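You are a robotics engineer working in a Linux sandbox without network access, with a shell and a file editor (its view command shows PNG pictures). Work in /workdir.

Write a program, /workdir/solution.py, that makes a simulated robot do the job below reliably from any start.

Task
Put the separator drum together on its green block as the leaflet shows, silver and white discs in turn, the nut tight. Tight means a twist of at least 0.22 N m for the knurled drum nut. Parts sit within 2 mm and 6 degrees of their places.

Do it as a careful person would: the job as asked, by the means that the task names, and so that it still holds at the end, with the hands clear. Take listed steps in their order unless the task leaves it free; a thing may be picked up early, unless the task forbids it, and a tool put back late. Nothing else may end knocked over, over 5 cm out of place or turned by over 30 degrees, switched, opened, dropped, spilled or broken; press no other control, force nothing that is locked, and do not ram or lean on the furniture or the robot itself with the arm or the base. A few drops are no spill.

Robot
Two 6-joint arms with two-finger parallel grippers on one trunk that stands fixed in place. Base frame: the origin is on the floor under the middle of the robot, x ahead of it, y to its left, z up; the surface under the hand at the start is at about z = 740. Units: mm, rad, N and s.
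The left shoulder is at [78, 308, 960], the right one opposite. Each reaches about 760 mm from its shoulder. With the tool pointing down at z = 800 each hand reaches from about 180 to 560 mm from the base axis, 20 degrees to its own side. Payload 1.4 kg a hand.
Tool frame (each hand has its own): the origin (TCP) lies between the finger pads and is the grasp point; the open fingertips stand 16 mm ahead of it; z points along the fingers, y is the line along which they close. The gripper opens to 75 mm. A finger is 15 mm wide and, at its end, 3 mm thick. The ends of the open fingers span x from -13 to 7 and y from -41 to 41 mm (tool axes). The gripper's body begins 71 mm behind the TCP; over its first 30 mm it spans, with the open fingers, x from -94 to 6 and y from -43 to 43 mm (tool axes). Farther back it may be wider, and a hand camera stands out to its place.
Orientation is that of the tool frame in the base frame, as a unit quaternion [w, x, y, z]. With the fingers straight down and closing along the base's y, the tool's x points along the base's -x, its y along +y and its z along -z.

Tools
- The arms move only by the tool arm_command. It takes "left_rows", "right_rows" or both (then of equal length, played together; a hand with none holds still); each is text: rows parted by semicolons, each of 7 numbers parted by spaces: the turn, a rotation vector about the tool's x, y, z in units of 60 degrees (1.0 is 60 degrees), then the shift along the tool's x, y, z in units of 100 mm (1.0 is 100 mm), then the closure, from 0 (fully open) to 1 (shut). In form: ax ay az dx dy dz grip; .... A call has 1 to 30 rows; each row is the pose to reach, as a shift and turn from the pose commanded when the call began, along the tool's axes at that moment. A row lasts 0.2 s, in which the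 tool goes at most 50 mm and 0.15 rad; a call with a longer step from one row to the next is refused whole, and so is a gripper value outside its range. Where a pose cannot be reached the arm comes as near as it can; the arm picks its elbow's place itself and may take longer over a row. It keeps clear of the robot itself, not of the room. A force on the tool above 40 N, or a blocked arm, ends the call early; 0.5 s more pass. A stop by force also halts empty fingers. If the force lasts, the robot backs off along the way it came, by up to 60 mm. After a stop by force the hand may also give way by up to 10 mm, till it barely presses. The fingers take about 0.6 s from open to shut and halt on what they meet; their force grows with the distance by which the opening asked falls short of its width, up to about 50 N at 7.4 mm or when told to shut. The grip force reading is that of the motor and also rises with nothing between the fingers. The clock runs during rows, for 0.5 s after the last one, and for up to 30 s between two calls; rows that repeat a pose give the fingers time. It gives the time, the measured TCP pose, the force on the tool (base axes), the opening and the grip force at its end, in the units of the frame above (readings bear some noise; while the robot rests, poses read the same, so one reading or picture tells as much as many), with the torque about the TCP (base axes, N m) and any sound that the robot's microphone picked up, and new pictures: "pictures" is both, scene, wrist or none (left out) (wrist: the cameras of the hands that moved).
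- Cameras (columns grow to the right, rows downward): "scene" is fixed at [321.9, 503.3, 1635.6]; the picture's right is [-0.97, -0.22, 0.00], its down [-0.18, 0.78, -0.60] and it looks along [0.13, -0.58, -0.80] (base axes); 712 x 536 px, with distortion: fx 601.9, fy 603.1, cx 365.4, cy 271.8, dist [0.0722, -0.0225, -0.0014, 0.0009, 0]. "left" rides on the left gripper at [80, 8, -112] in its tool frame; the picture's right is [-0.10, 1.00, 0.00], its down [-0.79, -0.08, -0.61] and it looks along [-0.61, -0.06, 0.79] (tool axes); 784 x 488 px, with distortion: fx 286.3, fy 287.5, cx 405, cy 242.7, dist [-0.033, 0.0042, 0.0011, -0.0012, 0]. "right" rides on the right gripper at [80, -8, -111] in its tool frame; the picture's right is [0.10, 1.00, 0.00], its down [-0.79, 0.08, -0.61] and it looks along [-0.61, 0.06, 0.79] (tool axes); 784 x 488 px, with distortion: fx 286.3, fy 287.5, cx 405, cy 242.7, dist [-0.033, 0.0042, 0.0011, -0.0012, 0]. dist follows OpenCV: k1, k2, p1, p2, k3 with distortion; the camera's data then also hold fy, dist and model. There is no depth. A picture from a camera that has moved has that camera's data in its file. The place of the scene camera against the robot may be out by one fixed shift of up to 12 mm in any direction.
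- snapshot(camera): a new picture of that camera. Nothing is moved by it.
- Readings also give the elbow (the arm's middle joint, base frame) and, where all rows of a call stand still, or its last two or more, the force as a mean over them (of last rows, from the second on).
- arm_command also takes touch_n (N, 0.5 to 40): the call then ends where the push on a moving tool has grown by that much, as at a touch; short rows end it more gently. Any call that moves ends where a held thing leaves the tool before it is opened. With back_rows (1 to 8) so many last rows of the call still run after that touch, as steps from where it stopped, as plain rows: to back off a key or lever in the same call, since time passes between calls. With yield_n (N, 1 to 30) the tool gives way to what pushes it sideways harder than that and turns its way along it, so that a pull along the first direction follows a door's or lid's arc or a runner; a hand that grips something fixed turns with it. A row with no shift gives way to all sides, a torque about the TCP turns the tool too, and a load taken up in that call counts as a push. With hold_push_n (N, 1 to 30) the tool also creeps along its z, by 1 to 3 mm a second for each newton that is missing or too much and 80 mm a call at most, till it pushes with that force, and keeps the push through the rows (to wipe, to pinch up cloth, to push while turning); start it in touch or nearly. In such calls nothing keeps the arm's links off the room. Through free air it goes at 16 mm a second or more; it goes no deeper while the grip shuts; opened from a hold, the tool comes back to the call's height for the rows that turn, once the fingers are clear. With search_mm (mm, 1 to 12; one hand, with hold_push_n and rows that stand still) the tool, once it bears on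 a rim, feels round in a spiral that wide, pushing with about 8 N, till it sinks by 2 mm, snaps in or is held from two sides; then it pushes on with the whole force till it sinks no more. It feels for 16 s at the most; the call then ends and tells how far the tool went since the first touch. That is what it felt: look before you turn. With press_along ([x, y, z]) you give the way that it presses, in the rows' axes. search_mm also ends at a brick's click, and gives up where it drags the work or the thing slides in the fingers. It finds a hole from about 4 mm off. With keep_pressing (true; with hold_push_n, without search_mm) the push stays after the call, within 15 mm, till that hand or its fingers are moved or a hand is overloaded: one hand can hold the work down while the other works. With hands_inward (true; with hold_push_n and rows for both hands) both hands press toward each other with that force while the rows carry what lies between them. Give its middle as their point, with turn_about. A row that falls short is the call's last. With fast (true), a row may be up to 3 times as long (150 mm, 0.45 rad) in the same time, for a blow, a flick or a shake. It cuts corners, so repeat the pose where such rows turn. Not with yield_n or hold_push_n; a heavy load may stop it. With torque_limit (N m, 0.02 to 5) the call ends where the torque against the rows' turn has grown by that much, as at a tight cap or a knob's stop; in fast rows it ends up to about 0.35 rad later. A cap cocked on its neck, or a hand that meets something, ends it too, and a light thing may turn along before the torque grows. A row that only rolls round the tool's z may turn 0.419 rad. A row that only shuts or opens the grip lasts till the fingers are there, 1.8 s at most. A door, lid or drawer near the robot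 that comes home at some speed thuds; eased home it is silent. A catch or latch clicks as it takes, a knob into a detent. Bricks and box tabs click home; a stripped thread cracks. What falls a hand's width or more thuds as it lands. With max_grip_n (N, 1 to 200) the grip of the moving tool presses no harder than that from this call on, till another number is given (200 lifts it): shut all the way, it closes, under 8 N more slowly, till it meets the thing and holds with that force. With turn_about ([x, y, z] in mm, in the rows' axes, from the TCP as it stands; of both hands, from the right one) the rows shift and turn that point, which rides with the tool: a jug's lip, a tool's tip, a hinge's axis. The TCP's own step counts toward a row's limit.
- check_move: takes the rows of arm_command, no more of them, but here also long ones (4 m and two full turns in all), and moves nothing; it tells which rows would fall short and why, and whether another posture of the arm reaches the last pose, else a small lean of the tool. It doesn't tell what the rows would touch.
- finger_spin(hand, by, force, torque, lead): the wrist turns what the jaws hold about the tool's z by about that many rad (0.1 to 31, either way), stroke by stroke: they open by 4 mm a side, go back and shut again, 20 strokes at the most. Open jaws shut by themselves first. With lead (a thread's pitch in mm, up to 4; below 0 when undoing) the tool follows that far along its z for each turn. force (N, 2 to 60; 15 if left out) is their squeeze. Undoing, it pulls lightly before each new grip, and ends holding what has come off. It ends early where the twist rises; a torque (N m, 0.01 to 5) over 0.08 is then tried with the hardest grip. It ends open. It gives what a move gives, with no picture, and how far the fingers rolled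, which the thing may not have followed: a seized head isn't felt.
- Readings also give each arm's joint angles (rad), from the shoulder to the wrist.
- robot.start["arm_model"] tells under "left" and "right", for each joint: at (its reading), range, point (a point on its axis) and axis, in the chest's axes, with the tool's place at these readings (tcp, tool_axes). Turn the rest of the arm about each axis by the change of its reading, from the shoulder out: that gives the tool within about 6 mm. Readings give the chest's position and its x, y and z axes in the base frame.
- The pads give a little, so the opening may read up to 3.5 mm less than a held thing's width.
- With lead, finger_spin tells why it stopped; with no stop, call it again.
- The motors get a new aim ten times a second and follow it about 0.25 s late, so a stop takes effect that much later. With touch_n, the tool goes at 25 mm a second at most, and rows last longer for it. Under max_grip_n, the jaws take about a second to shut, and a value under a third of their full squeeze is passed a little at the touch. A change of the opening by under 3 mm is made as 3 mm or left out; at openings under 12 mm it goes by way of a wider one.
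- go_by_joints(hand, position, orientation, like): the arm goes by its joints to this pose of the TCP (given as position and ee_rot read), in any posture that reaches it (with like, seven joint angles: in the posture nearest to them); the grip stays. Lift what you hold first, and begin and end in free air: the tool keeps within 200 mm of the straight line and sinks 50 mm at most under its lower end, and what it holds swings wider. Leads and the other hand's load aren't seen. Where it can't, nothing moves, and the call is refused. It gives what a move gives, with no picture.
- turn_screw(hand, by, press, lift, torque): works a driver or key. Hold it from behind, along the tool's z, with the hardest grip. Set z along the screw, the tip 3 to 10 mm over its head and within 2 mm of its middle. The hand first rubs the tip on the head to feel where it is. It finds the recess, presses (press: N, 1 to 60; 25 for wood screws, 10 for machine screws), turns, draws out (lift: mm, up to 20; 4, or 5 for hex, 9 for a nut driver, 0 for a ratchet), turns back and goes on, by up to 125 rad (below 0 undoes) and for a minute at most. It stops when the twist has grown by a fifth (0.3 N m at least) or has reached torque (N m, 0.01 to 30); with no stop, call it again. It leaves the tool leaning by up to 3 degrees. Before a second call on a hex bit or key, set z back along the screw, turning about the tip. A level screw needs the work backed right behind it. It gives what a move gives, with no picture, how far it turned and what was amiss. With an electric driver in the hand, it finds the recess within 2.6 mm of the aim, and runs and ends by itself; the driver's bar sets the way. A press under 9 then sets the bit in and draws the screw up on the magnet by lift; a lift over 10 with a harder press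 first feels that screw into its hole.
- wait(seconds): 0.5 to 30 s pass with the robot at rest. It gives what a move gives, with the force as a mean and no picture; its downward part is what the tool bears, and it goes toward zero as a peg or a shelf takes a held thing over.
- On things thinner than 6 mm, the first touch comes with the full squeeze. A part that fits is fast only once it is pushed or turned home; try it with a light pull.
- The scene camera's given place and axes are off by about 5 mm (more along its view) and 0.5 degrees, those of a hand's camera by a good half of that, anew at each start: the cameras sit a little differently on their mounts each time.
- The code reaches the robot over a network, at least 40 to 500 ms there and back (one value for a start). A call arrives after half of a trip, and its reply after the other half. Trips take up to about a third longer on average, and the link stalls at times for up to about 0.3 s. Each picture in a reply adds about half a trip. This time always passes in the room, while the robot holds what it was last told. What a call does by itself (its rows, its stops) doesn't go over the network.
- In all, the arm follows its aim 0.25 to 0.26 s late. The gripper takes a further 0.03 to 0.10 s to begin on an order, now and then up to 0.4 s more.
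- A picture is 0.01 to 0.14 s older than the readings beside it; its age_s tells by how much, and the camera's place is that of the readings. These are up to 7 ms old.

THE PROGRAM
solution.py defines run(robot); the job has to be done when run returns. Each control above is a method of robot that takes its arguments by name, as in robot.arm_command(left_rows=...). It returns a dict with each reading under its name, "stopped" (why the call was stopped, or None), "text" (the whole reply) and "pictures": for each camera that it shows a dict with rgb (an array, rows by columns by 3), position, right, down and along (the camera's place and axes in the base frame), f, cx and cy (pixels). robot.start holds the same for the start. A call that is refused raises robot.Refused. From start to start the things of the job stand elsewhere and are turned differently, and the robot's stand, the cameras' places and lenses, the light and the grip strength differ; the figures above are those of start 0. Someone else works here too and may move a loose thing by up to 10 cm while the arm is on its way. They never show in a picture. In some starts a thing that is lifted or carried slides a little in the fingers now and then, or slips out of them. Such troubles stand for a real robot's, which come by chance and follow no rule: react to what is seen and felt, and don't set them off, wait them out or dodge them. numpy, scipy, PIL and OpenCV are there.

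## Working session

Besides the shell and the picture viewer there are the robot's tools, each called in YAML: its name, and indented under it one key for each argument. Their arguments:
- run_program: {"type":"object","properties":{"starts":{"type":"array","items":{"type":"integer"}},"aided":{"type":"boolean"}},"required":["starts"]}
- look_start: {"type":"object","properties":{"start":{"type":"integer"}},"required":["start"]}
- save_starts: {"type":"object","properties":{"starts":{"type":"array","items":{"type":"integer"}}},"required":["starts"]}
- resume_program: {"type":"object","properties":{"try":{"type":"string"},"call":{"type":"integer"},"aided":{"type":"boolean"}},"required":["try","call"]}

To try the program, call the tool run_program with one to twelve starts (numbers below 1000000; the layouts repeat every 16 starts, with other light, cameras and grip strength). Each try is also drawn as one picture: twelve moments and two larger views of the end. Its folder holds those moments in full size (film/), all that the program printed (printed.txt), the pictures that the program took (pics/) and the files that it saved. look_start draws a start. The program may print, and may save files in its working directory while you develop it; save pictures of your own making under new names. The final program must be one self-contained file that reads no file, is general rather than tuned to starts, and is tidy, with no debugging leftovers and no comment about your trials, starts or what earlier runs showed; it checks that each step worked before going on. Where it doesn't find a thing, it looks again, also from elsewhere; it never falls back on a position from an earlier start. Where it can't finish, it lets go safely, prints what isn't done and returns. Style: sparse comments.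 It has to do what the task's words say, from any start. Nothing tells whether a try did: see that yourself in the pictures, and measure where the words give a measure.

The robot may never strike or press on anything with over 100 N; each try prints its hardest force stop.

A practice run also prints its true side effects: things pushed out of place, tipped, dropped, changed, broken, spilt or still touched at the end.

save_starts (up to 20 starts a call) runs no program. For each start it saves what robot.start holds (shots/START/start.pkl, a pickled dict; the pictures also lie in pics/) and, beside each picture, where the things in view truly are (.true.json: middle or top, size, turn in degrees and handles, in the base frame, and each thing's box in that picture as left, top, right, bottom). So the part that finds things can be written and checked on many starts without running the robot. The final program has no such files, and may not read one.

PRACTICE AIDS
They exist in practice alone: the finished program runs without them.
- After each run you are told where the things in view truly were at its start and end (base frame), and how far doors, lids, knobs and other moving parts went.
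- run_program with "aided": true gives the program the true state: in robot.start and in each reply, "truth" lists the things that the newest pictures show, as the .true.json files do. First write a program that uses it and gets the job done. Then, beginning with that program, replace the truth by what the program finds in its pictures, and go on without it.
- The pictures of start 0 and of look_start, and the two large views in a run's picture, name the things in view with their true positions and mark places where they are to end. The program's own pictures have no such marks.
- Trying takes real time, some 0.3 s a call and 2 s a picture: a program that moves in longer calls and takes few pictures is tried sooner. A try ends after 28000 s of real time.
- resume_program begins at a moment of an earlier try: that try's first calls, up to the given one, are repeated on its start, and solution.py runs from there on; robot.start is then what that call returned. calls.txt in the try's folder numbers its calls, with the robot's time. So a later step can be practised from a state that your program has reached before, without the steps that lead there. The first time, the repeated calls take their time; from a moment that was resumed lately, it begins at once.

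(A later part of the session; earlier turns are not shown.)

```bash
cd /workdir && ls && wc -l src/* x3lib.py x4.py && cat src/a_arm.py
```

```text
D.pkl
__pycache__
an_id.py
an_id2.py
base.py
cal1.pkl
cal1.py
cal2.pkl
cal2.py
cal3.py
cal4.py
dev.py
e1.py
e2.py
e3.py
e4.py
ev.sh
kin.py
lib0.py
mk.sh
mont.py
pics
plot.py
runs
shots
show.py
solution.py
src
start0
t1.py
t2.py
t3.py
t4.py
t5.py
t6.py
t7.py
tr.py
v
vt.py
x1.py
x2.py
x3.py
x3lib.py
x4.py
x5.py
  128 src/a_arm.py
  274 src/b_vision.py
  238 src/c_world.py
  214 src/d_hand.py
  209 src/e_job.py
   72 src/old_a_arm.py
  174 src/old_b_vision.py
   56 src/t_arm.py
   84 src/x_dev.py
   34 x3lib.py
   47 x4.py
 1530 total
"""Assembles the separator drum: hand cameras fit the parts' edges, a Kalman filter ties arms and parts together."""
import cv2
import numpy as np
from scipy.linalg import block_diag
from scipy.spatial.transform import Rotation

UP = np.array([0.0, 0.0, 1.0])
JOINTS = [0, 1, 3, 4, 5, 6]


class Trouble(Exception):
    pass


# ---------------------------------------------------------------- geometry

def rot(vector):
    return cv2.Rodrigues(np.asarray(vector, float))[0]


def rotvec(matrix):
    return Rotation.from_matrix(matrix).as_rotvec()


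def turn(degrees):
    return rot(UP * np.radians(degrees))


def norm(v):
    return np.linalg.norm(v, axis=-1)


def unit(v):
    return v / np.maximum(norm(v), 1e-9)[..., None]


def wrap(degrees, period=360):
    return (degrees + period / 2) % period - period / 2


def bearing(v):
    return np.degrees(np.arctan2(v[1], v[0]))


def tool_axes(heading, pitch):
    """Fingers down, their tips leaning by pitch toward heading (degrees)."""
    return turn(heading) @ rot([0, -np.radians(pitch), 0]) @ np.diag([-1.0, 1.0, -1.0])


class Pose:
    def __init__(self, R, p):
        self.R, self.p = np.array(R, float), np.array(p, float)

    def __matmul__(self, other):
        return Pose(self.R @ other.R, self.R @ other.p + self.p)

    def __add__(self, shift):
        return Pose(self.R, self.p + shift)

    def inverse(self):
        return Pose(self.R.T, -self.R.T @ self.p)

    def out(self, points):
        return points @ self.R.T + self.p

    def into(self, points):
        return (points - self.p) @ self.R

    def nudged(self, step):
        """Shifted by step[:3] and turned about its own origin by step[3:]."""
        return Pose(rot(step[3:]) @ self.R, self.p + step[:3])

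    def minus(self, other):
        return np.r_[self.p - other.p, rotvec(self.R @ other.R.T)]

    @property
    def tilt(self):
        return np.degrees(np.arccos(np.clip(self.R[2, 2], -1, 1)))

    @property
    def yaw(self):
        return bearing(self.R[:, 1]) - 90


def upright(p, yaw=0.0):
    return Pose(turn(yaw), p)


class Chain:
    def __init__(self, start, side):
        model = start["arm_model"][side]
        origin, axes = np.array(start["chest position"]), np.array(start["chest axes"])
        self.at = np.array(model["at"])[JOINTS]
        self.limits = np.array(model["range"])[JOINTS]
        self.points = np.array(model["point"])[JOINTS] @ axes + origin
        self.axes = unit(np.array(model["axis"])[JOINTS] @ axes)
        self.tcp = np.array(model["tcp"]) @ axes + origin
        self.tool = rot(rotvec((np.array(model["tool_axes"]) @ axes).T))

    def forward(self, q):
        """The tool's pose and its Jacobian."""
        R, t, axes, points = np.eye(3), np.zeros(3), [], []
        for axis, point, angle in zip(self.axes, self.points, q - self.at):
            axes.append(R @ axis)
            points.append(R @ point + t)
            step = rot(axis * angle)
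            R, t = R @ step, t + R @ (point - step @ point)
        p, axes = R @ self.tcp + t, np.array(axes)
        return Pose(R @ self.tool, p), np.vstack([np.cross(axes, p - np.array(points)).T, axes.T])

    def inverse(self, goal, q):
        q, weight = q.copy(), np.array([1, 1, 1, 200, 200, 200.0])
        for _ in range(25):
            pose, J = self.forward(q)
            error = goal.minus(pose) * weight
            if np.abs(error).max() < 0.005:
                return q
            J = J * weight[:, None]
            step = np.linalg.solve(J.T @ J + 4 * np.eye(6), J.T @ error)
            q += step * min(1, 0.4 / np.abs(step).max())
        return None

    def room(self, q):
        """The least angle by which q stays within the joints' ranges and short of a stretched elbow."""
        if q is None:
            return -1.0
        return min((q[2] - 0.3) / 2, np.min(q - self.limits[:, 0]), np.min(self.limits[:, 1] - q))
```

```bash
cd /workdir && cat src/b_vision.py
```

```text
# ---------------------------------------------------------------- shapes

def circle(r, z, count):
    a = np.linspace(0, 2 * np.pi, count, endpoint=False)
    return np.c_[r * np.cos(a), r * np.sin(a), np.full(count, z)], np.c_[-np.sin(a), np.cos(a), 0 * a]


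def stroke(start, end, spacing):
    count = int(np.clip(norm(end - start) / spacing, 2, 22))
    along = (np.arange(count)[:, None] + 0.5) / count
    return start + along * (end - start), np.tile(unit(end - start), (count, 1))


class Round:
    """A turned part given by its section (radius, height), anticlockwise.

    Creases index the corners that always show, contours those that show only against the background,
    flanks the sides that give a silhouette; skin is a circle on the surface where its colour is read.
    """

    def __init__(self, section, creases, contours, flanks, skin):
        self.section, self.creases, self.contours, self.flanks = np.array(section, float), creases, contours, flanks
        self.radius, self.height = self.section.max(axis=0)
        self.skin = circle(*skin, 36)[0]
        solid = np.zeros((int(self.height * 4) + 4, int(self.radius * 4) + 4), np.uint8)
        cv2.fillPoly(solid, [np.round(self.section * 4 + [0, 1]).astype(np.int32)], 1)
        self.solid = cv2.erode(solid, np.ones((3, 3), np.uint8)) > 0

    def contains(self, points):
        row = np.clip(points[..., 2] * 4 + 1.5, 0, self.solid.shape[0] - 1).astype(int)
        column = np.minimum(np.hypot(points[..., 0], points[..., 1]) * 4 + 0.5, self.solid.shape[1] - 1).astype(int)
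        return self.solid[row, column]

    def edges(self, eye):
        lines = []
        for i in self.creases + self.contours:
            r, z = self.section[i]
            points, tangents = circle(r, z, int(np.clip(3 * r, 24, 72)))
            if i in self.contours:
                outward, rise = points[:, :2] @ eye[:2] / r - r, eye[2] - z
                before, after = self.section[i] - self.section[i - 1], self.section[i + 1] - self.section[i]
                keep = (before[1] * outward > before[0] * rise) != (after[1] * outward > after[0] * rise)
                points, tangents = points[keep], tangents[keep]
            lines.append((points, tangents))
        for i in self.flanks:
            (r0, z0), (r1, z1) = self.section[i:i + 2]
            cosine = (r0 + (r1 - r0) / (z1 - z0) * (eye[2] - z0)) / max(np.hypot(eye[0], eye[1]), 1e-6)
            for side in (-1, 1) if abs(cosine) < 0.95 else ():
                a = np.arctan2(eye[1], eye[0]) + side * np.arccos(cosine)
                way = np.array([np.cos(a), np.sin(a), 0])
                lines.append(stroke(r0 * way + z0 * UP, r1 * way + z1 * UP, 2.2))
        return lines


class Blocky:
    """Boxes (half x, half y, bottom, top) less hollows; rims (half x, half y, height, post) show as edges."""

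    def __init__(self, boxes, hollows, rims, skin):
        self.boxes, self.hollows, self.lines = boxes, hollows, []
        self.radius = max(np.hypot(box[0], box[1]) for box in boxes)
        self.height = max(box[3] for box in boxes)
        self.skin = circle(*skin, 36)[0]
        for a, b, z, post in rims:
            corners = np.array([[a, b, z], [-a, b, z], [-a, -b, z], [a, -b, z]], float)
            for start, end in zip(corners, np.roll(corners, -1, axis=0)):
                self.lines.append(stroke(start + 0.06 * (end - start), end - 0.06 * (end - start), 2.2))
                if post:
                    self.lines.append(stroke(start, start + post * UP, 1.2))

    def contains(self, points):
        x, y, z = np.abs(points[..., 0]), np.abs(points[..., 1]), points[..., 2]

        def within(boxes, skin):
            return np.any([(x < a - skin) & (y < b - skin) & (z > low + skin) & (z < high - skin)
                           for a, b, low, high in boxes], axis=0)
        return within(self.boxes, 0.3) & ~within(self.hollows, -0.3)

    def edges(self, eye):
        return self.lines


def hidden(points, eye, shape, pose):
    """Which of the points lie behind the shape, seen from the eye."""
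    start, way = pose.into(points), unit(eye - points) @ pose.R
    middle, size = UP * shape.height / 2, np.hypot(shape.radius, shape.height / 2)
    along = np.sum((middle - start) * way, axis=1)
    near = (norm(start + along[:, None] * way - middle) < size) & (along > -size)
    result = np.zeros(len(points), bool)
    if near.any():
        t = np.maximum(along[near] - size, 1.0)[:, None] + np.arange(0, 2 * size, 1.2)
        result[near] = shape.contains(start[near, None] + t[..., None] * way[near, None]).any(axis=1)
    return result


def hand_hulls(opening):
    """Convex pieces of a hand, as corner points in its tool frame."""
    cuts = [(16, -5, 2.7), (-12, -25, 7.4), (-30, -38, 15), (-50, -64, 24), (-72, -94, 24)]
    rings = [[(6.5, 0, z), (6.5, thick, z), (far, 0, z), (far, min(thick, 6), z)] for z, far, thick in cuts]
    hulls = [(np.array(a + b) + [0, opening / 2, 0]) * [1, side, 1] for side in (-1, 1) for a, b in zip(rings, rings[1:])]
    return hulls + [np.array([(x, y, z) for x in (8, -94) for y in (-50, 50) for z in (-68, -125)], float)]


def finger_edges(opening):
    """The fingers' outlines as the hand's own camera sees them, in the tool frame."""
    outer = [(6.5, 2.47, 15), (6.5, 5.19, 0), (6.5, 7.37, -12), (6.5, 14.96, -30), (6.5, 23.26, -50)]
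    pairs = [*zip(outer, outer[1:]), ((-8.32, 0, 12), (-33.82, 0, -25)), ((6.5, 0.6, 14.87), (6.5, 2.4, 14.87))]
    return [stroke(*((np.array(pair) + [0, opening / 2, 0]) * [1, side, 1]), 2.2) for side in (-1, 1) for pair in pairs]


# ---------------------------------------------------------------- pictures

class Sighting:
    """A fitted pose with its score and its normal equations (info, pull) about the expected pose."""

    def __init__(self, pose, score=0.0, share=0.0, info=None, pull=None, strain=0.0):
        self.pose, self.score, self.share, self.info, self.pull, self.strain = pose, score, share, info, pull, strain


class View:
    def __init__(self, picture):
        self.focal = np.array([picture["f"], picture.get("fy", picture["f"])])
        self.middle = np.array([picture["cx"], picture["cy"]])
        self.dist = np.array(picture.get("dist", np.zeros(5)), float)
        axes = np.array([picture[key] for key in ("right", "down", "along")]).T
        self.camera = Pose(rot(rotvec(axes)), picture["position"])
        self.smooth = cv2.GaussianBlur(picture["rgb"].astype(np.float32), (0, 0), 0.7)
        self.free = np.zeros(self.smooth.shape[:2], np.uint8)
        self.free[4:-4, 4:-4] = 1
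        self.grain = None

    def project(self, points):
        local = self.camera.into(points)
        depth = np.maximum(local[..., 2], 5.0)
        x, y = np.clip(local[..., 0] / depth, -2.2, 2.2), np.clip(local[..., 1] / depth, -2.2, 2.2)
        k1, k2, p1, p2, k3 = self.dist
        r2 = x * x + y * y
        gain = 1 + r2 * (k1 + r2 * (k2 + r2 * k3))
        bent = np.stack([x * gain + 2 * p1 * x * y + p2 * (r2 + 2 * x * x),
                         y * gain + p1 * (r2 + 2 * y * y) + 2 * p2 * x * y], axis=-1)
        return bent * self.focal + self.middle

    def gradient(self, points):
        """Pixels per mm: for each point a 2 x 3 matrix."""
        return np.stack([self.project(points + 0.1 * axis) - self.project(points) for axis in np.eye(3)], axis=-1) / 0.1

    def on_level(self, uv, z):
        matrix = np.array([[self.focal[0], 0, self.middle[0]], [0, self.focal[1], self.middle[1]], [0, 0, 1]])
        xy = cv2.undistortPoints(np.array(uv, float).reshape(-1, 1, 2), matrix, self.dist)[:, 0]
        rays = np.c_[xy, np.ones(len(xy))] @ self.camera.R.T
        return self.camera.p + rays * ((z - self.camera.p[2]) / np.minimum(rays[:, 2], -0.05))[:, None]

    def sample(self, image, uv, mode=cv2.INTER_LINEAR):
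        if len(uv) == 0:
            return np.zeros(uv.shape[:-1] + image.shape[2:])
        flat = uv.reshape(len(uv), -1, 2).astype(np.float32)
        return cv2.remap(image, flat, None, mode).reshape(uv.shape[:-1] + image.shape[2:])

    def shows(self, uv):
        return self.sample(self.free, uv, cv2.INTER_NEAREST) > 0

    def blank(self, hulls, margin):
        for hull in hulls:
            if self.camera.into(hull)[:, 2].min() > 10:
                corners = cv2.convexHull(np.round(self.project(hull)).astype(np.int32))
                cv2.fillConvexPoly(self.free, corners, 0)
                cv2.polylines(self.free, [corners], True, 0, 2 * margin)

    def visible(self, points, bodies):
        seen = self.shows(self.project(points))
        for shape, pose in bodies:
            seen[seen] = ~hidden(points[seen], self.camera.p, shape, pose)
        return seen

    def trace(self, points, tangents):
        uv = self.project(points)
        return uv, unit(self.project(points + 0.2 * tangents) - uv)[:, ::-1] * [-1, 1]

    def outline(self, shape, pose, others=()):
        """Visible edge points and tangents in the shape's frame, and their share of those that face the camera."""
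        points, tangents = (np.vstack(column) for column in zip(*shape.edges(pose.into(self.camera.p))))
        facing = ~hidden(pose.out(points), self.camera.p, shape, pose)
        points, tangents = points[facing], tangents[facing]
        seen = self.visible(pose.out(points), others)
        return points[seen], tangents[seen], seen.mean()

    def colours(self, shape, pose, others=()):
        points = pose.out(shape.skin)
        return self.sample(self.smooth, self.project(points[self.visible(points, [(shape, pose), *others])]))

    def edge_near(self, uv, normals, reach):
        """Offset along each normal to the likeliest edge within reach (pixels), and its strength from 0 to 1."""
        offsets = np.arange(-np.ceil(reach) - 1.5, np.ceil(reach) + 1.6, 0.5)
        line = uv[:, None] + offsets[:, None] * normals[:, None]
        side = (normals[:, ::-1] * [1, -1])[:, None]
        colours = sum(self.sample(self.smooth, line + s * side) for s in (-1, 0, 1)) / 3
        slope = norm(colours[:, 2:] - colours[:, :-2]) / (colours[:, 1:-1].mean(axis=2) + 60)
        left, mid, right = slope[:, :-2], slope[:, 1:-1], slope[:, 2:]
        peak = (mid >= left) & (mid > right) & self.shows(line[:, 2:-2])
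        where = offsets[2:-2] + 0.25 * (right - left) / np.maximum(2 * mid - left - right, 1e-6) * peak
        strength = peak * np.clip((mid - 0.015) / (mid + 0.04), 0, 1)
        best = np.argmax(strength * np.exp(-2 * (where / reach) ** 2), axis=1)[:, None]
        return np.take_along_axis(where, best, 1)[:, 0], np.take_along_axis(strength, best, 1)[:, 0]

    def agreement(self, uv, normals):
        """How well the picture's gradients follow the normals, from -1 to 1."""
        if self.grain is None:
            soft = cv2.GaussianBlur(self.smooth, (0, 0), 0.6)
            gx, gy = (cv2.Sobel(soft, cv2.CV_32F, *d) / (soft.mean(axis=2, keepdims=True) + 60) for d in ((1, 0), (0, 1)))
            doubled = np.dstack([(gx * gx - gy * gy).sum(axis=2), (2 * gx * gy).sum(axis=2)])
            doubled *= (self.free / (norm(doubled) + 0.06))[..., None]
            self.grain = cv2.GaussianBlur(doubled.astype(np.float32), (0, 0), 1.0)
        grain = self.sample(self.grain, uv)
        return grain[..., 0] * (normals[:, 0] ** 2 - normals[:, 1] ** 2) + grain[..., 1] * 2 * normals[:, 0] * normals[:, 1]

    def slide(self, shape, pose, offsets, others=()):
        """The agreement of the shape's outline with the picture for each shift in pixels."""
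        points, tangents, share = self.outline(shape, pose, others)
        if len(points) < 15:
            return np.zeros(len(offsets))
        thin = max(1, len(points) // 90)
        uv, normals = self.trace(pose.out(points[::thin]), tangents[::thin] @ pose.R.T)
        return self.agreement(uv + offsets[:, None], normals).mean(axis=1) * share ** 0.3

    def fit(self, shape, expected, spread, start, others=(), reaches=(4, 3, 2.5, 2, 1.5, 1.5)):
        """Refines start on the picture's edges; spread is the covariance about the expected pose."""
        pose, prior = start, np.linalg.inv(spread + 1e-9 * np.eye(6))
        for count, reach in enumerate(reaches):
            if count % 3 == 0:
                local, tangents, share = self.outline(shape, pose, others)
                if len(local) < 15:
                    return Sighting(pose)
            points = pose.out(local)
            uv, normals = self.trace(points, tangents @ pose.R.T)
            offset, strength = self.edge_near(uv, normals, reach)
            strength = strength * np.clip(0.3 + 1.4 * self.agreement(uv + offset[:, None] * normals, normals), 0, 1)
            push = np.einsum("ni,nij->nj", normals, self.gradient(points))
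            J = np.c_[push, np.cross(points - pose.p, push)]
            off, step = pose.minus(expected), np.zeros(6)
            for _ in range(3):
                weight = strength / (1 + ((offset - J @ step) / (reach / 3)) ** 2) * min(3, 400 / len(J))
                info, pull = J.T @ (J * weight[:, None]), J.T @ (weight * (offset + J @ off))
                step = np.linalg.solve(info + prior, pull) - off
            pose = expected.nudged(off + step)
        score = np.mean(strength * np.exp(-((offset - J @ step) / 0.9) ** 2))
        return Sighting(pose, score, share, info, pull, (off + step) @ prior @ (off + step))

    def track(self, shape, expected, spread, others=()):
        """The best fit within the spread."""
        arm = expected.R @ UP * shape.height / 3
        G = self.gradient(expected.p + arm)
        H = np.c_[G, np.cross(arm, G)]
        blur = H @ spread @ H.T + np.eye(2)
        reach = np.minimum(3.5 * np.sqrt(np.diag(blur)), 70)
        offsets = np.stack(np.meshgrid(*(np.arange(-(r // 1.5), r // 1.5 + 1) * 1.5 for r in reach)), -1).reshape(-1, 2)
        strain = np.sum(offsets @ np.linalg.inv(blur) * offsets, axis=1)
        offsets, strain = offsets[strain < 14], strain[strain < 14]
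        scores = self.slide(shape, expected, offsets, others) - 0.005 * strain
        fits = []
        for i in peaks(offsets, scores, 4, 3):
            if scores[i] > 0.7 * scores.max() or not fits:
                start = expected.nudged(spread @ H.T @ np.linalg.solve(blur, offsets[i]))
                fits.append(self.fit(shape, expected, spread, start, others))
        return max(fits, key=lambda fit: fit.score - 0.003 * fit.strain)


def peaks(places, scores, apart, count):
    """Indices of the best scores whose places lie apart."""
    left, found = np.ones(len(scores), bool), []
    while left.any() and len(found) < count:
        found.append(np.flatnonzero(left)[np.argmax(scores[left])])
        left &= norm(places - places[found[-1]]) > apart
    return found
```

```bash
cd /workdir && cat src/c_world.py
```

```text
# ---------------------------------------------------------------- the parts

TABLE, BOARD = 740.0, 750.0


class Kind:
    """A sort of part: how many there are, where they rest (height, doubt), a test of their colour,
    and how they are taken: the fingertips' height on the part, its width there and the squeeze."""

    def __init__(self, name, shape, count, level, tint, grip=(0, 0, 0), weight=0.0):
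        self.name, self.shape, self.count, self.level, self.tint = name, shape, count, level, tint
        (self.low, self.width, self.squeeze), self.weight = grip, weight

    def matches(self, colours):
        return self.tint(colours[..., 0] + 5, colours[..., 1] + 5, colours[..., 2] + 5)


def pale(r, g, b):
    return (r < 1.7 * g) & (b < 1.25 * g) & (r > 0.75 * g) & (g > 45)


BLOCK = Kind("block", Blocky([(59.3, 49.4, 0, 14.2), (33.9, 33.9, 13, 23.7)], [(15.75, 15.75, 16, 40)],
                             [(33.9, 33.9, 23.7, 0), (15.75, 15.75, 23.7, 0), (59.3, 49.4, 14.2, 0)], (27, 24)),
             1, (TABLE, 0.3), lambda r, g, b: (g > 1.08 * r) & (g > 1.1 * b))
BOTTOM = Kind("drum bottom", Round([(0, 7.3), (32, 7.3), (32, 13.4), (25, 13.4), (25, 15.5), (6.2, 19.3), (6.2, 76.3),
                                    (5.5, 76.3), (5.5, 87.5), (4.9, 88.5), (0, 88.5)], [2, 4, 9], [1], [5, 7], (28.5, 13.5)),
              1, (BOARD - 3, 5), pale, (38, 12.4, 200), 0.6)
RING = Kind("sealing ring", Round([(29.5, 4), (25.5, 4), (25.5, 0), (29.5, 0), (29.5, 4)], [0, 1], [2, 3], [3], (27.5, 4.1)),
            1, (BOARD + 9, 0.5), lambda r, g, b: (r < 80) & (g < 80) & (b < 80), (-1.5, 59, 3))
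HOLDER = Kind("disc holder", Round([(6.3, 0), (22.7, 0), (22.7, 0.5), (12, 11), (9, 11), (9, 48), (7.8, 50), (6.3, 50)],
                                   [1, 7], [5, 6], [2, 4], (17, 6.3)),
              1, (BOARD, 0.5), lambda r, g, b: (b > 1.5 * r) & (b > 1.22 * g), (24, 18, 25), 0.1)
DISC = Kind("disc", Round([(9.8, 0), (24, 0), (24, 1.4), (14.1, 12.2), (9.8, 12.2)], [3, 4], [1, 2], [2], (19, 7)),
            7, (BOARD + 12, 0.4), pale, (-6, 48, 25), 0.1)
CONE = Kind("red cone", Round([(9.7, 0), (24, 0), (24, 1.4), (14.1, 12), (12.5, 12), (12.5, 21.7), (9.7, 21.7)],
                              [5, 6], [1, 2], [2, 4], (19, 7)),
            1, (BOARD + 12, 0.4), lambda r, g, b: (r > 1.7 * g) & (r > 1.7 * b), (-6, 48, 25), 0.1)
COVER = Kind("drum cover", Round([(6.9, 0), (29.6, 0), (29.6, 35.6), (16.2, 49), (16.2, 58.4), (6.9, 58.4)],
                                 [2, 4, 5], [1], [1, 2, 3], (23, 42.4)),
             1, (BOARD - 3, 5), pale, (14, 59, 40), 0.7)
NUT = Kind("drum nut", Round([(5.8, 0), (16, 0), (17.15, 1.4), (17.15, 11.6), (16, 13), (5.8, 13)],
                             [4, 5], [1, 2, 3], [2], (17.2, 6)),
           1, (BOARD, 0.5), lambda r, g, b: (r > 1.35 * b) & (g > 1.2 * b), (3.5, 34, 30), 0.4)
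KINDS = [BLOCK, CONE, HOLDER, RING, NUT, COVER, BOTTOM, DISC]
FOOT = Blocky([(14.5, 14.5, 0, 7.3)], [(0, 0, 0, 0)], [(14.5, 14.5, 0, 6.8)], (10, 0))


# ---------------------------------------------------------------- what is known

class Belief:
    """A Kalman filter; each node owns a slice of its error state."""

    def __init__(self):
        self.P, self.nodes = np.zeros((0, 0)), []

    def enrol(self, node, doubts):
        node.index = len(self.P) + np.arange(len(doubts))
        self.P = block_diag(self.P, np.diag(np.square(doubts)))
        self.nodes.append(node)

    def loosen(self, index, doubts, keep=1.0):
        self.P[index] *= np.reshape(keep, (-1, 1))
        self.P[:, index] *= keep
        self.P[index, index] += np.square(doubts)

    def update(self, H, info, pull):
        gain = self.P @ H.T @ np.linalg.inv(np.eye(len(H)) + info @ H @ self.P @ H.T)
        change = gain @ pull
        self.P = self.P - gain @ info @ H @ self.P
        self.P = (self.P + self.P.T) / 2
        for node in self.nodes:
            node.correct(change[node.index])


def about(twists, lever):
    """Twists (columns) taken at a point that lies by lever from their own."""
    return np.vstack([twists[:3] + np.cross(twists[3:].T, lever).T, twists[3:]])


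class Node:
    """A pose that rides on its parent (None: the room)."""

    def __init__(self, belief, parent, local, doubts):
        self.belief, self.parent, self.local = belief, parent, local
        belief.enrol(self, doubts)

    @property
    def pose(self):
        return self.parent.pose @ self.local if self.parent else self.local

    def correct(self, change):
        self.local = self.local.nudged(change)

    def jacobian(self, point):
        J = self.parent.jacobian(point) if self.parent else np.zeros((6, len(self.belief.P)))
        R = self.parent.pose.R if self.parent else np.eye(3)
        J[:, self.index] += about(block_diag(R, R), point - self.pose.p)
        return J

    def against(self, other):
        """How the error state moves this node relative to the other."""
        point = self.pose.p
        return self.jacobian(point) - (other.jacobian(point) if other else 0)

    def loosen(self, doubts):
        self.belief.loosen(self.index, doubts)

    def hand_to(self, parent):
        frame = parent.pose if parent else upright([0, 0, 0])
        change = np.eye(len(self.belief.P))
        change[self.index] = block_diag(frame.R.T, frame.R.T) @ self.against(parent)
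        self.belief.P = change @ self.belief.P @ change.T
        self.parent, self.local = parent, frame.inverse() @ self.pose

    def reset(self, parent, local, doubts):
        self.parent, self.local = parent, local
        self.belief.loosen(self.index, doubts, 0.0)


class Excess:
    """By what share a thing looks larger than its shape, which one camera takes for its being nearer."""

    def __init__(self, belief, doubt):
        self.share = 0.0
        belief.enrol(self, [doubt])

    def correct(self, change):
        self.share += change[0]


class Thing(Node):
    def __init__(self, belief, kind, pose, doubts):
        super().__init__(belief, None, pose, doubts)
        self.kind, self.shape, self.seen = kind, kind.shape, None
        self.excess = Excess(belief, 0.15 / min(kind.shape.radius, 40))

    def apparent(self, lens):
        """The pose in which the lens should see it, and how the error state moves that pose."""
        ray, H = self.pose.p - lens.pose.p, self.against(lens)
        H[:3, self.excess.index[0]] = -ray
        return self.pose + -self.excess.share * ray, H


def resting_doubts(kind):
    lean = 0.12 if kind is COVER else 0.004
    return np.array([12, 12, kind.level[1], lean, lean, 0.1 if kind is BLOCK else 0.001])


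class World:
    def __init__(self):
        self.belief, self.things = Belief(), []

    def all(self, kind):
        return [thing for thing in self.things if thing.kind is kind]

    def bodies(self, but=None):
        return [(thing.shape, thing.pose) for thing in self.things if thing is not but]

    def sight(self, view, lens, thing):
        view.camera, (pose, H) = lens.pose, thing.apparent(lens)
        return view.track(thing.shape, pose, H @ self.belief.P @ H.T, self.bodies(thing))

    def plausible(self, view, kind, sighting, others, new=False):
        if sighting.score < (0.4 if new else 0.33) or sighting.share < (0.55 if new else 0.25) or sighting.strain > 30:
            return False
        colours = view.colours(kind.shape, sighting.pose, others)
        return kind.matches(colours).mean() > 0.4 if len(colours) >= 8 else not new

    def absorb(self, view, lens, thing, sighting):
        """Edges err together, so a fit is trusted no further than a fraction of a pixel in place and size."""
        ray = thing.pose.p - lens.pose.p
        pixel = norm(ray) / view.focal[0]
        depth = 0.25 * pixel / min(thing.shape.radius, 35) * ray
        floor = block_diag((0.15 * pixel) ** 2 * np.eye(3) + np.outer(depth, depth), 0.004 ** 2 * np.eye(3))
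        damp = np.linalg.inv(np.eye(6) + sighting.info @ floor)
        self.belief.update(thing.apparent(lens)[1], damp @ sighting.info, damp @ sighting.pull)
        thing.seen, view.camera = sighting, lens.pose

    def observe(self, view, lens):
        """Fits the known things that the view shows, the plainest first."""
        def plainness(thing):
            share = view.outline(thing.shape, thing.pose, self.bodies(thing))[2]
            return (share > 0.25) * share * min(thing.shape.radius, 40) / norm(thing.pose.p - lens.pose.p)

        for thing in self.things:
            thing.seen = None
        ranked = sorted(((plainness(thing), thing) for thing in self.things), key=lambda pair: -pair[0])
        for size, thing in ranked:
            if size > 0.04:
                sighting = self.sight(view, lens, thing)
                if self.plausible(view, thing.kind, sighting, self.bodies(thing)):
                    self.absorb(view, lens, thing, sighting)

    def candidates(self, view, kind, level):
        """Poses on the level where the picture looks most like the kind, found tile by tile."""
        shape, lift = kind.shape, UP * kind.shape.height / 3
        tinted = cv2.blur((kind.matches(view.smooth) * view.free).astype(np.float32), (41, 41))
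        tiles = np.mgrid[12:view.free.shape[1]:24, 12:view.free.shape[0]:24].reshape(2, -1).T
        offsets = np.mgrid[-12:13:2, -12:13:2].reshape(2, -1).T
        poses, scores = [], []
        for tile, p in zip(tiles, view.on_level(tiles, level + lift[2]) - lift):
            if tinted[tile[1], tile[0]] < (0.3 if kind is BLOCK else 0.02) or norm(p - view.camera.p) > 480:
                continue
            for yaw in range(0, 180, 6) if kind is BLOCK else [0]:
                if 220 < p[0] < 720 and abs(p[1]) < 620:
                    score = view.slide(shape, upright(p, yaw), offsets)
                    poses.append(upright(view.on_level(tile + offsets[score.argmax()], level + lift[2])[0] - lift, yaw))
                    scores.append(score.max())
        places = np.array([pose.p for pose in poses])
        return [poses[i] for i in peaks(places, np.array(scores), 12, 4 + 2 * kind.count) if scores[i] > 0.12]

    def discover(self, view, lens, kind, level=None):
        """Adds the things of a kind that the view shows and that are not known yet."""
        view.camera, doubts = lens.pose, resting_doubts(kind)
        found = []
        for pose in self.candidates(view, kind, level or kind.level[0]):
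            H = lens.jacobian(pose.p)
            spread = np.diag(doubts ** 2) + H @ self.belief.P @ H.T
            sighting = view.fit(kind.shape, pose, spread, pose, self.bodies(), (6, 5, 4, 3, 3, 2, 2, 1.5, 1.5))
            if self.plausible(view, kind, sighting, self.bodies(), new=True):
                found.append((sighting, pose, view.camera))
        for sighting, pose, camera in sorted(found, key=lambda entry: -entry[0].score):
            view.camera = lens.pose
            middle = (view.camera @ camera.inverse() @ sighting.pose).p
            p = view.camera.p + (middle - view.camera.p) * (pose.p[2] - view.camera.p[2]) / (middle[2] - view.camera.p[2])
            crowded = any(norm((p - thing.pose.p)[:2]) < 0.6 * (kind.shape.radius + thing.shape.radius)
                          for thing in self.things if thing.pose.p[2] < pose.p[2] + 40)
            if crowded or len(self.all(kind)) >= kind.count:
                continue
            thing = Thing(self.belief, kind, upright(p, pose.yaw), doubts)
            H = thing.apparent(lens)[1]
            sighting = view.fit(kind.shape, thing.pose, H @ self.belief.P @ H.T, view.camera @ camera.inverse() @ sighting.pose,
                                self.bodies(), (3, 2, 1.5, 1.5))
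            if self.plausible(view, kind, sighting, self.bodies(), new=True):
                self.things.append(thing)
                self.absorb(view, lens, thing, sighting)
```

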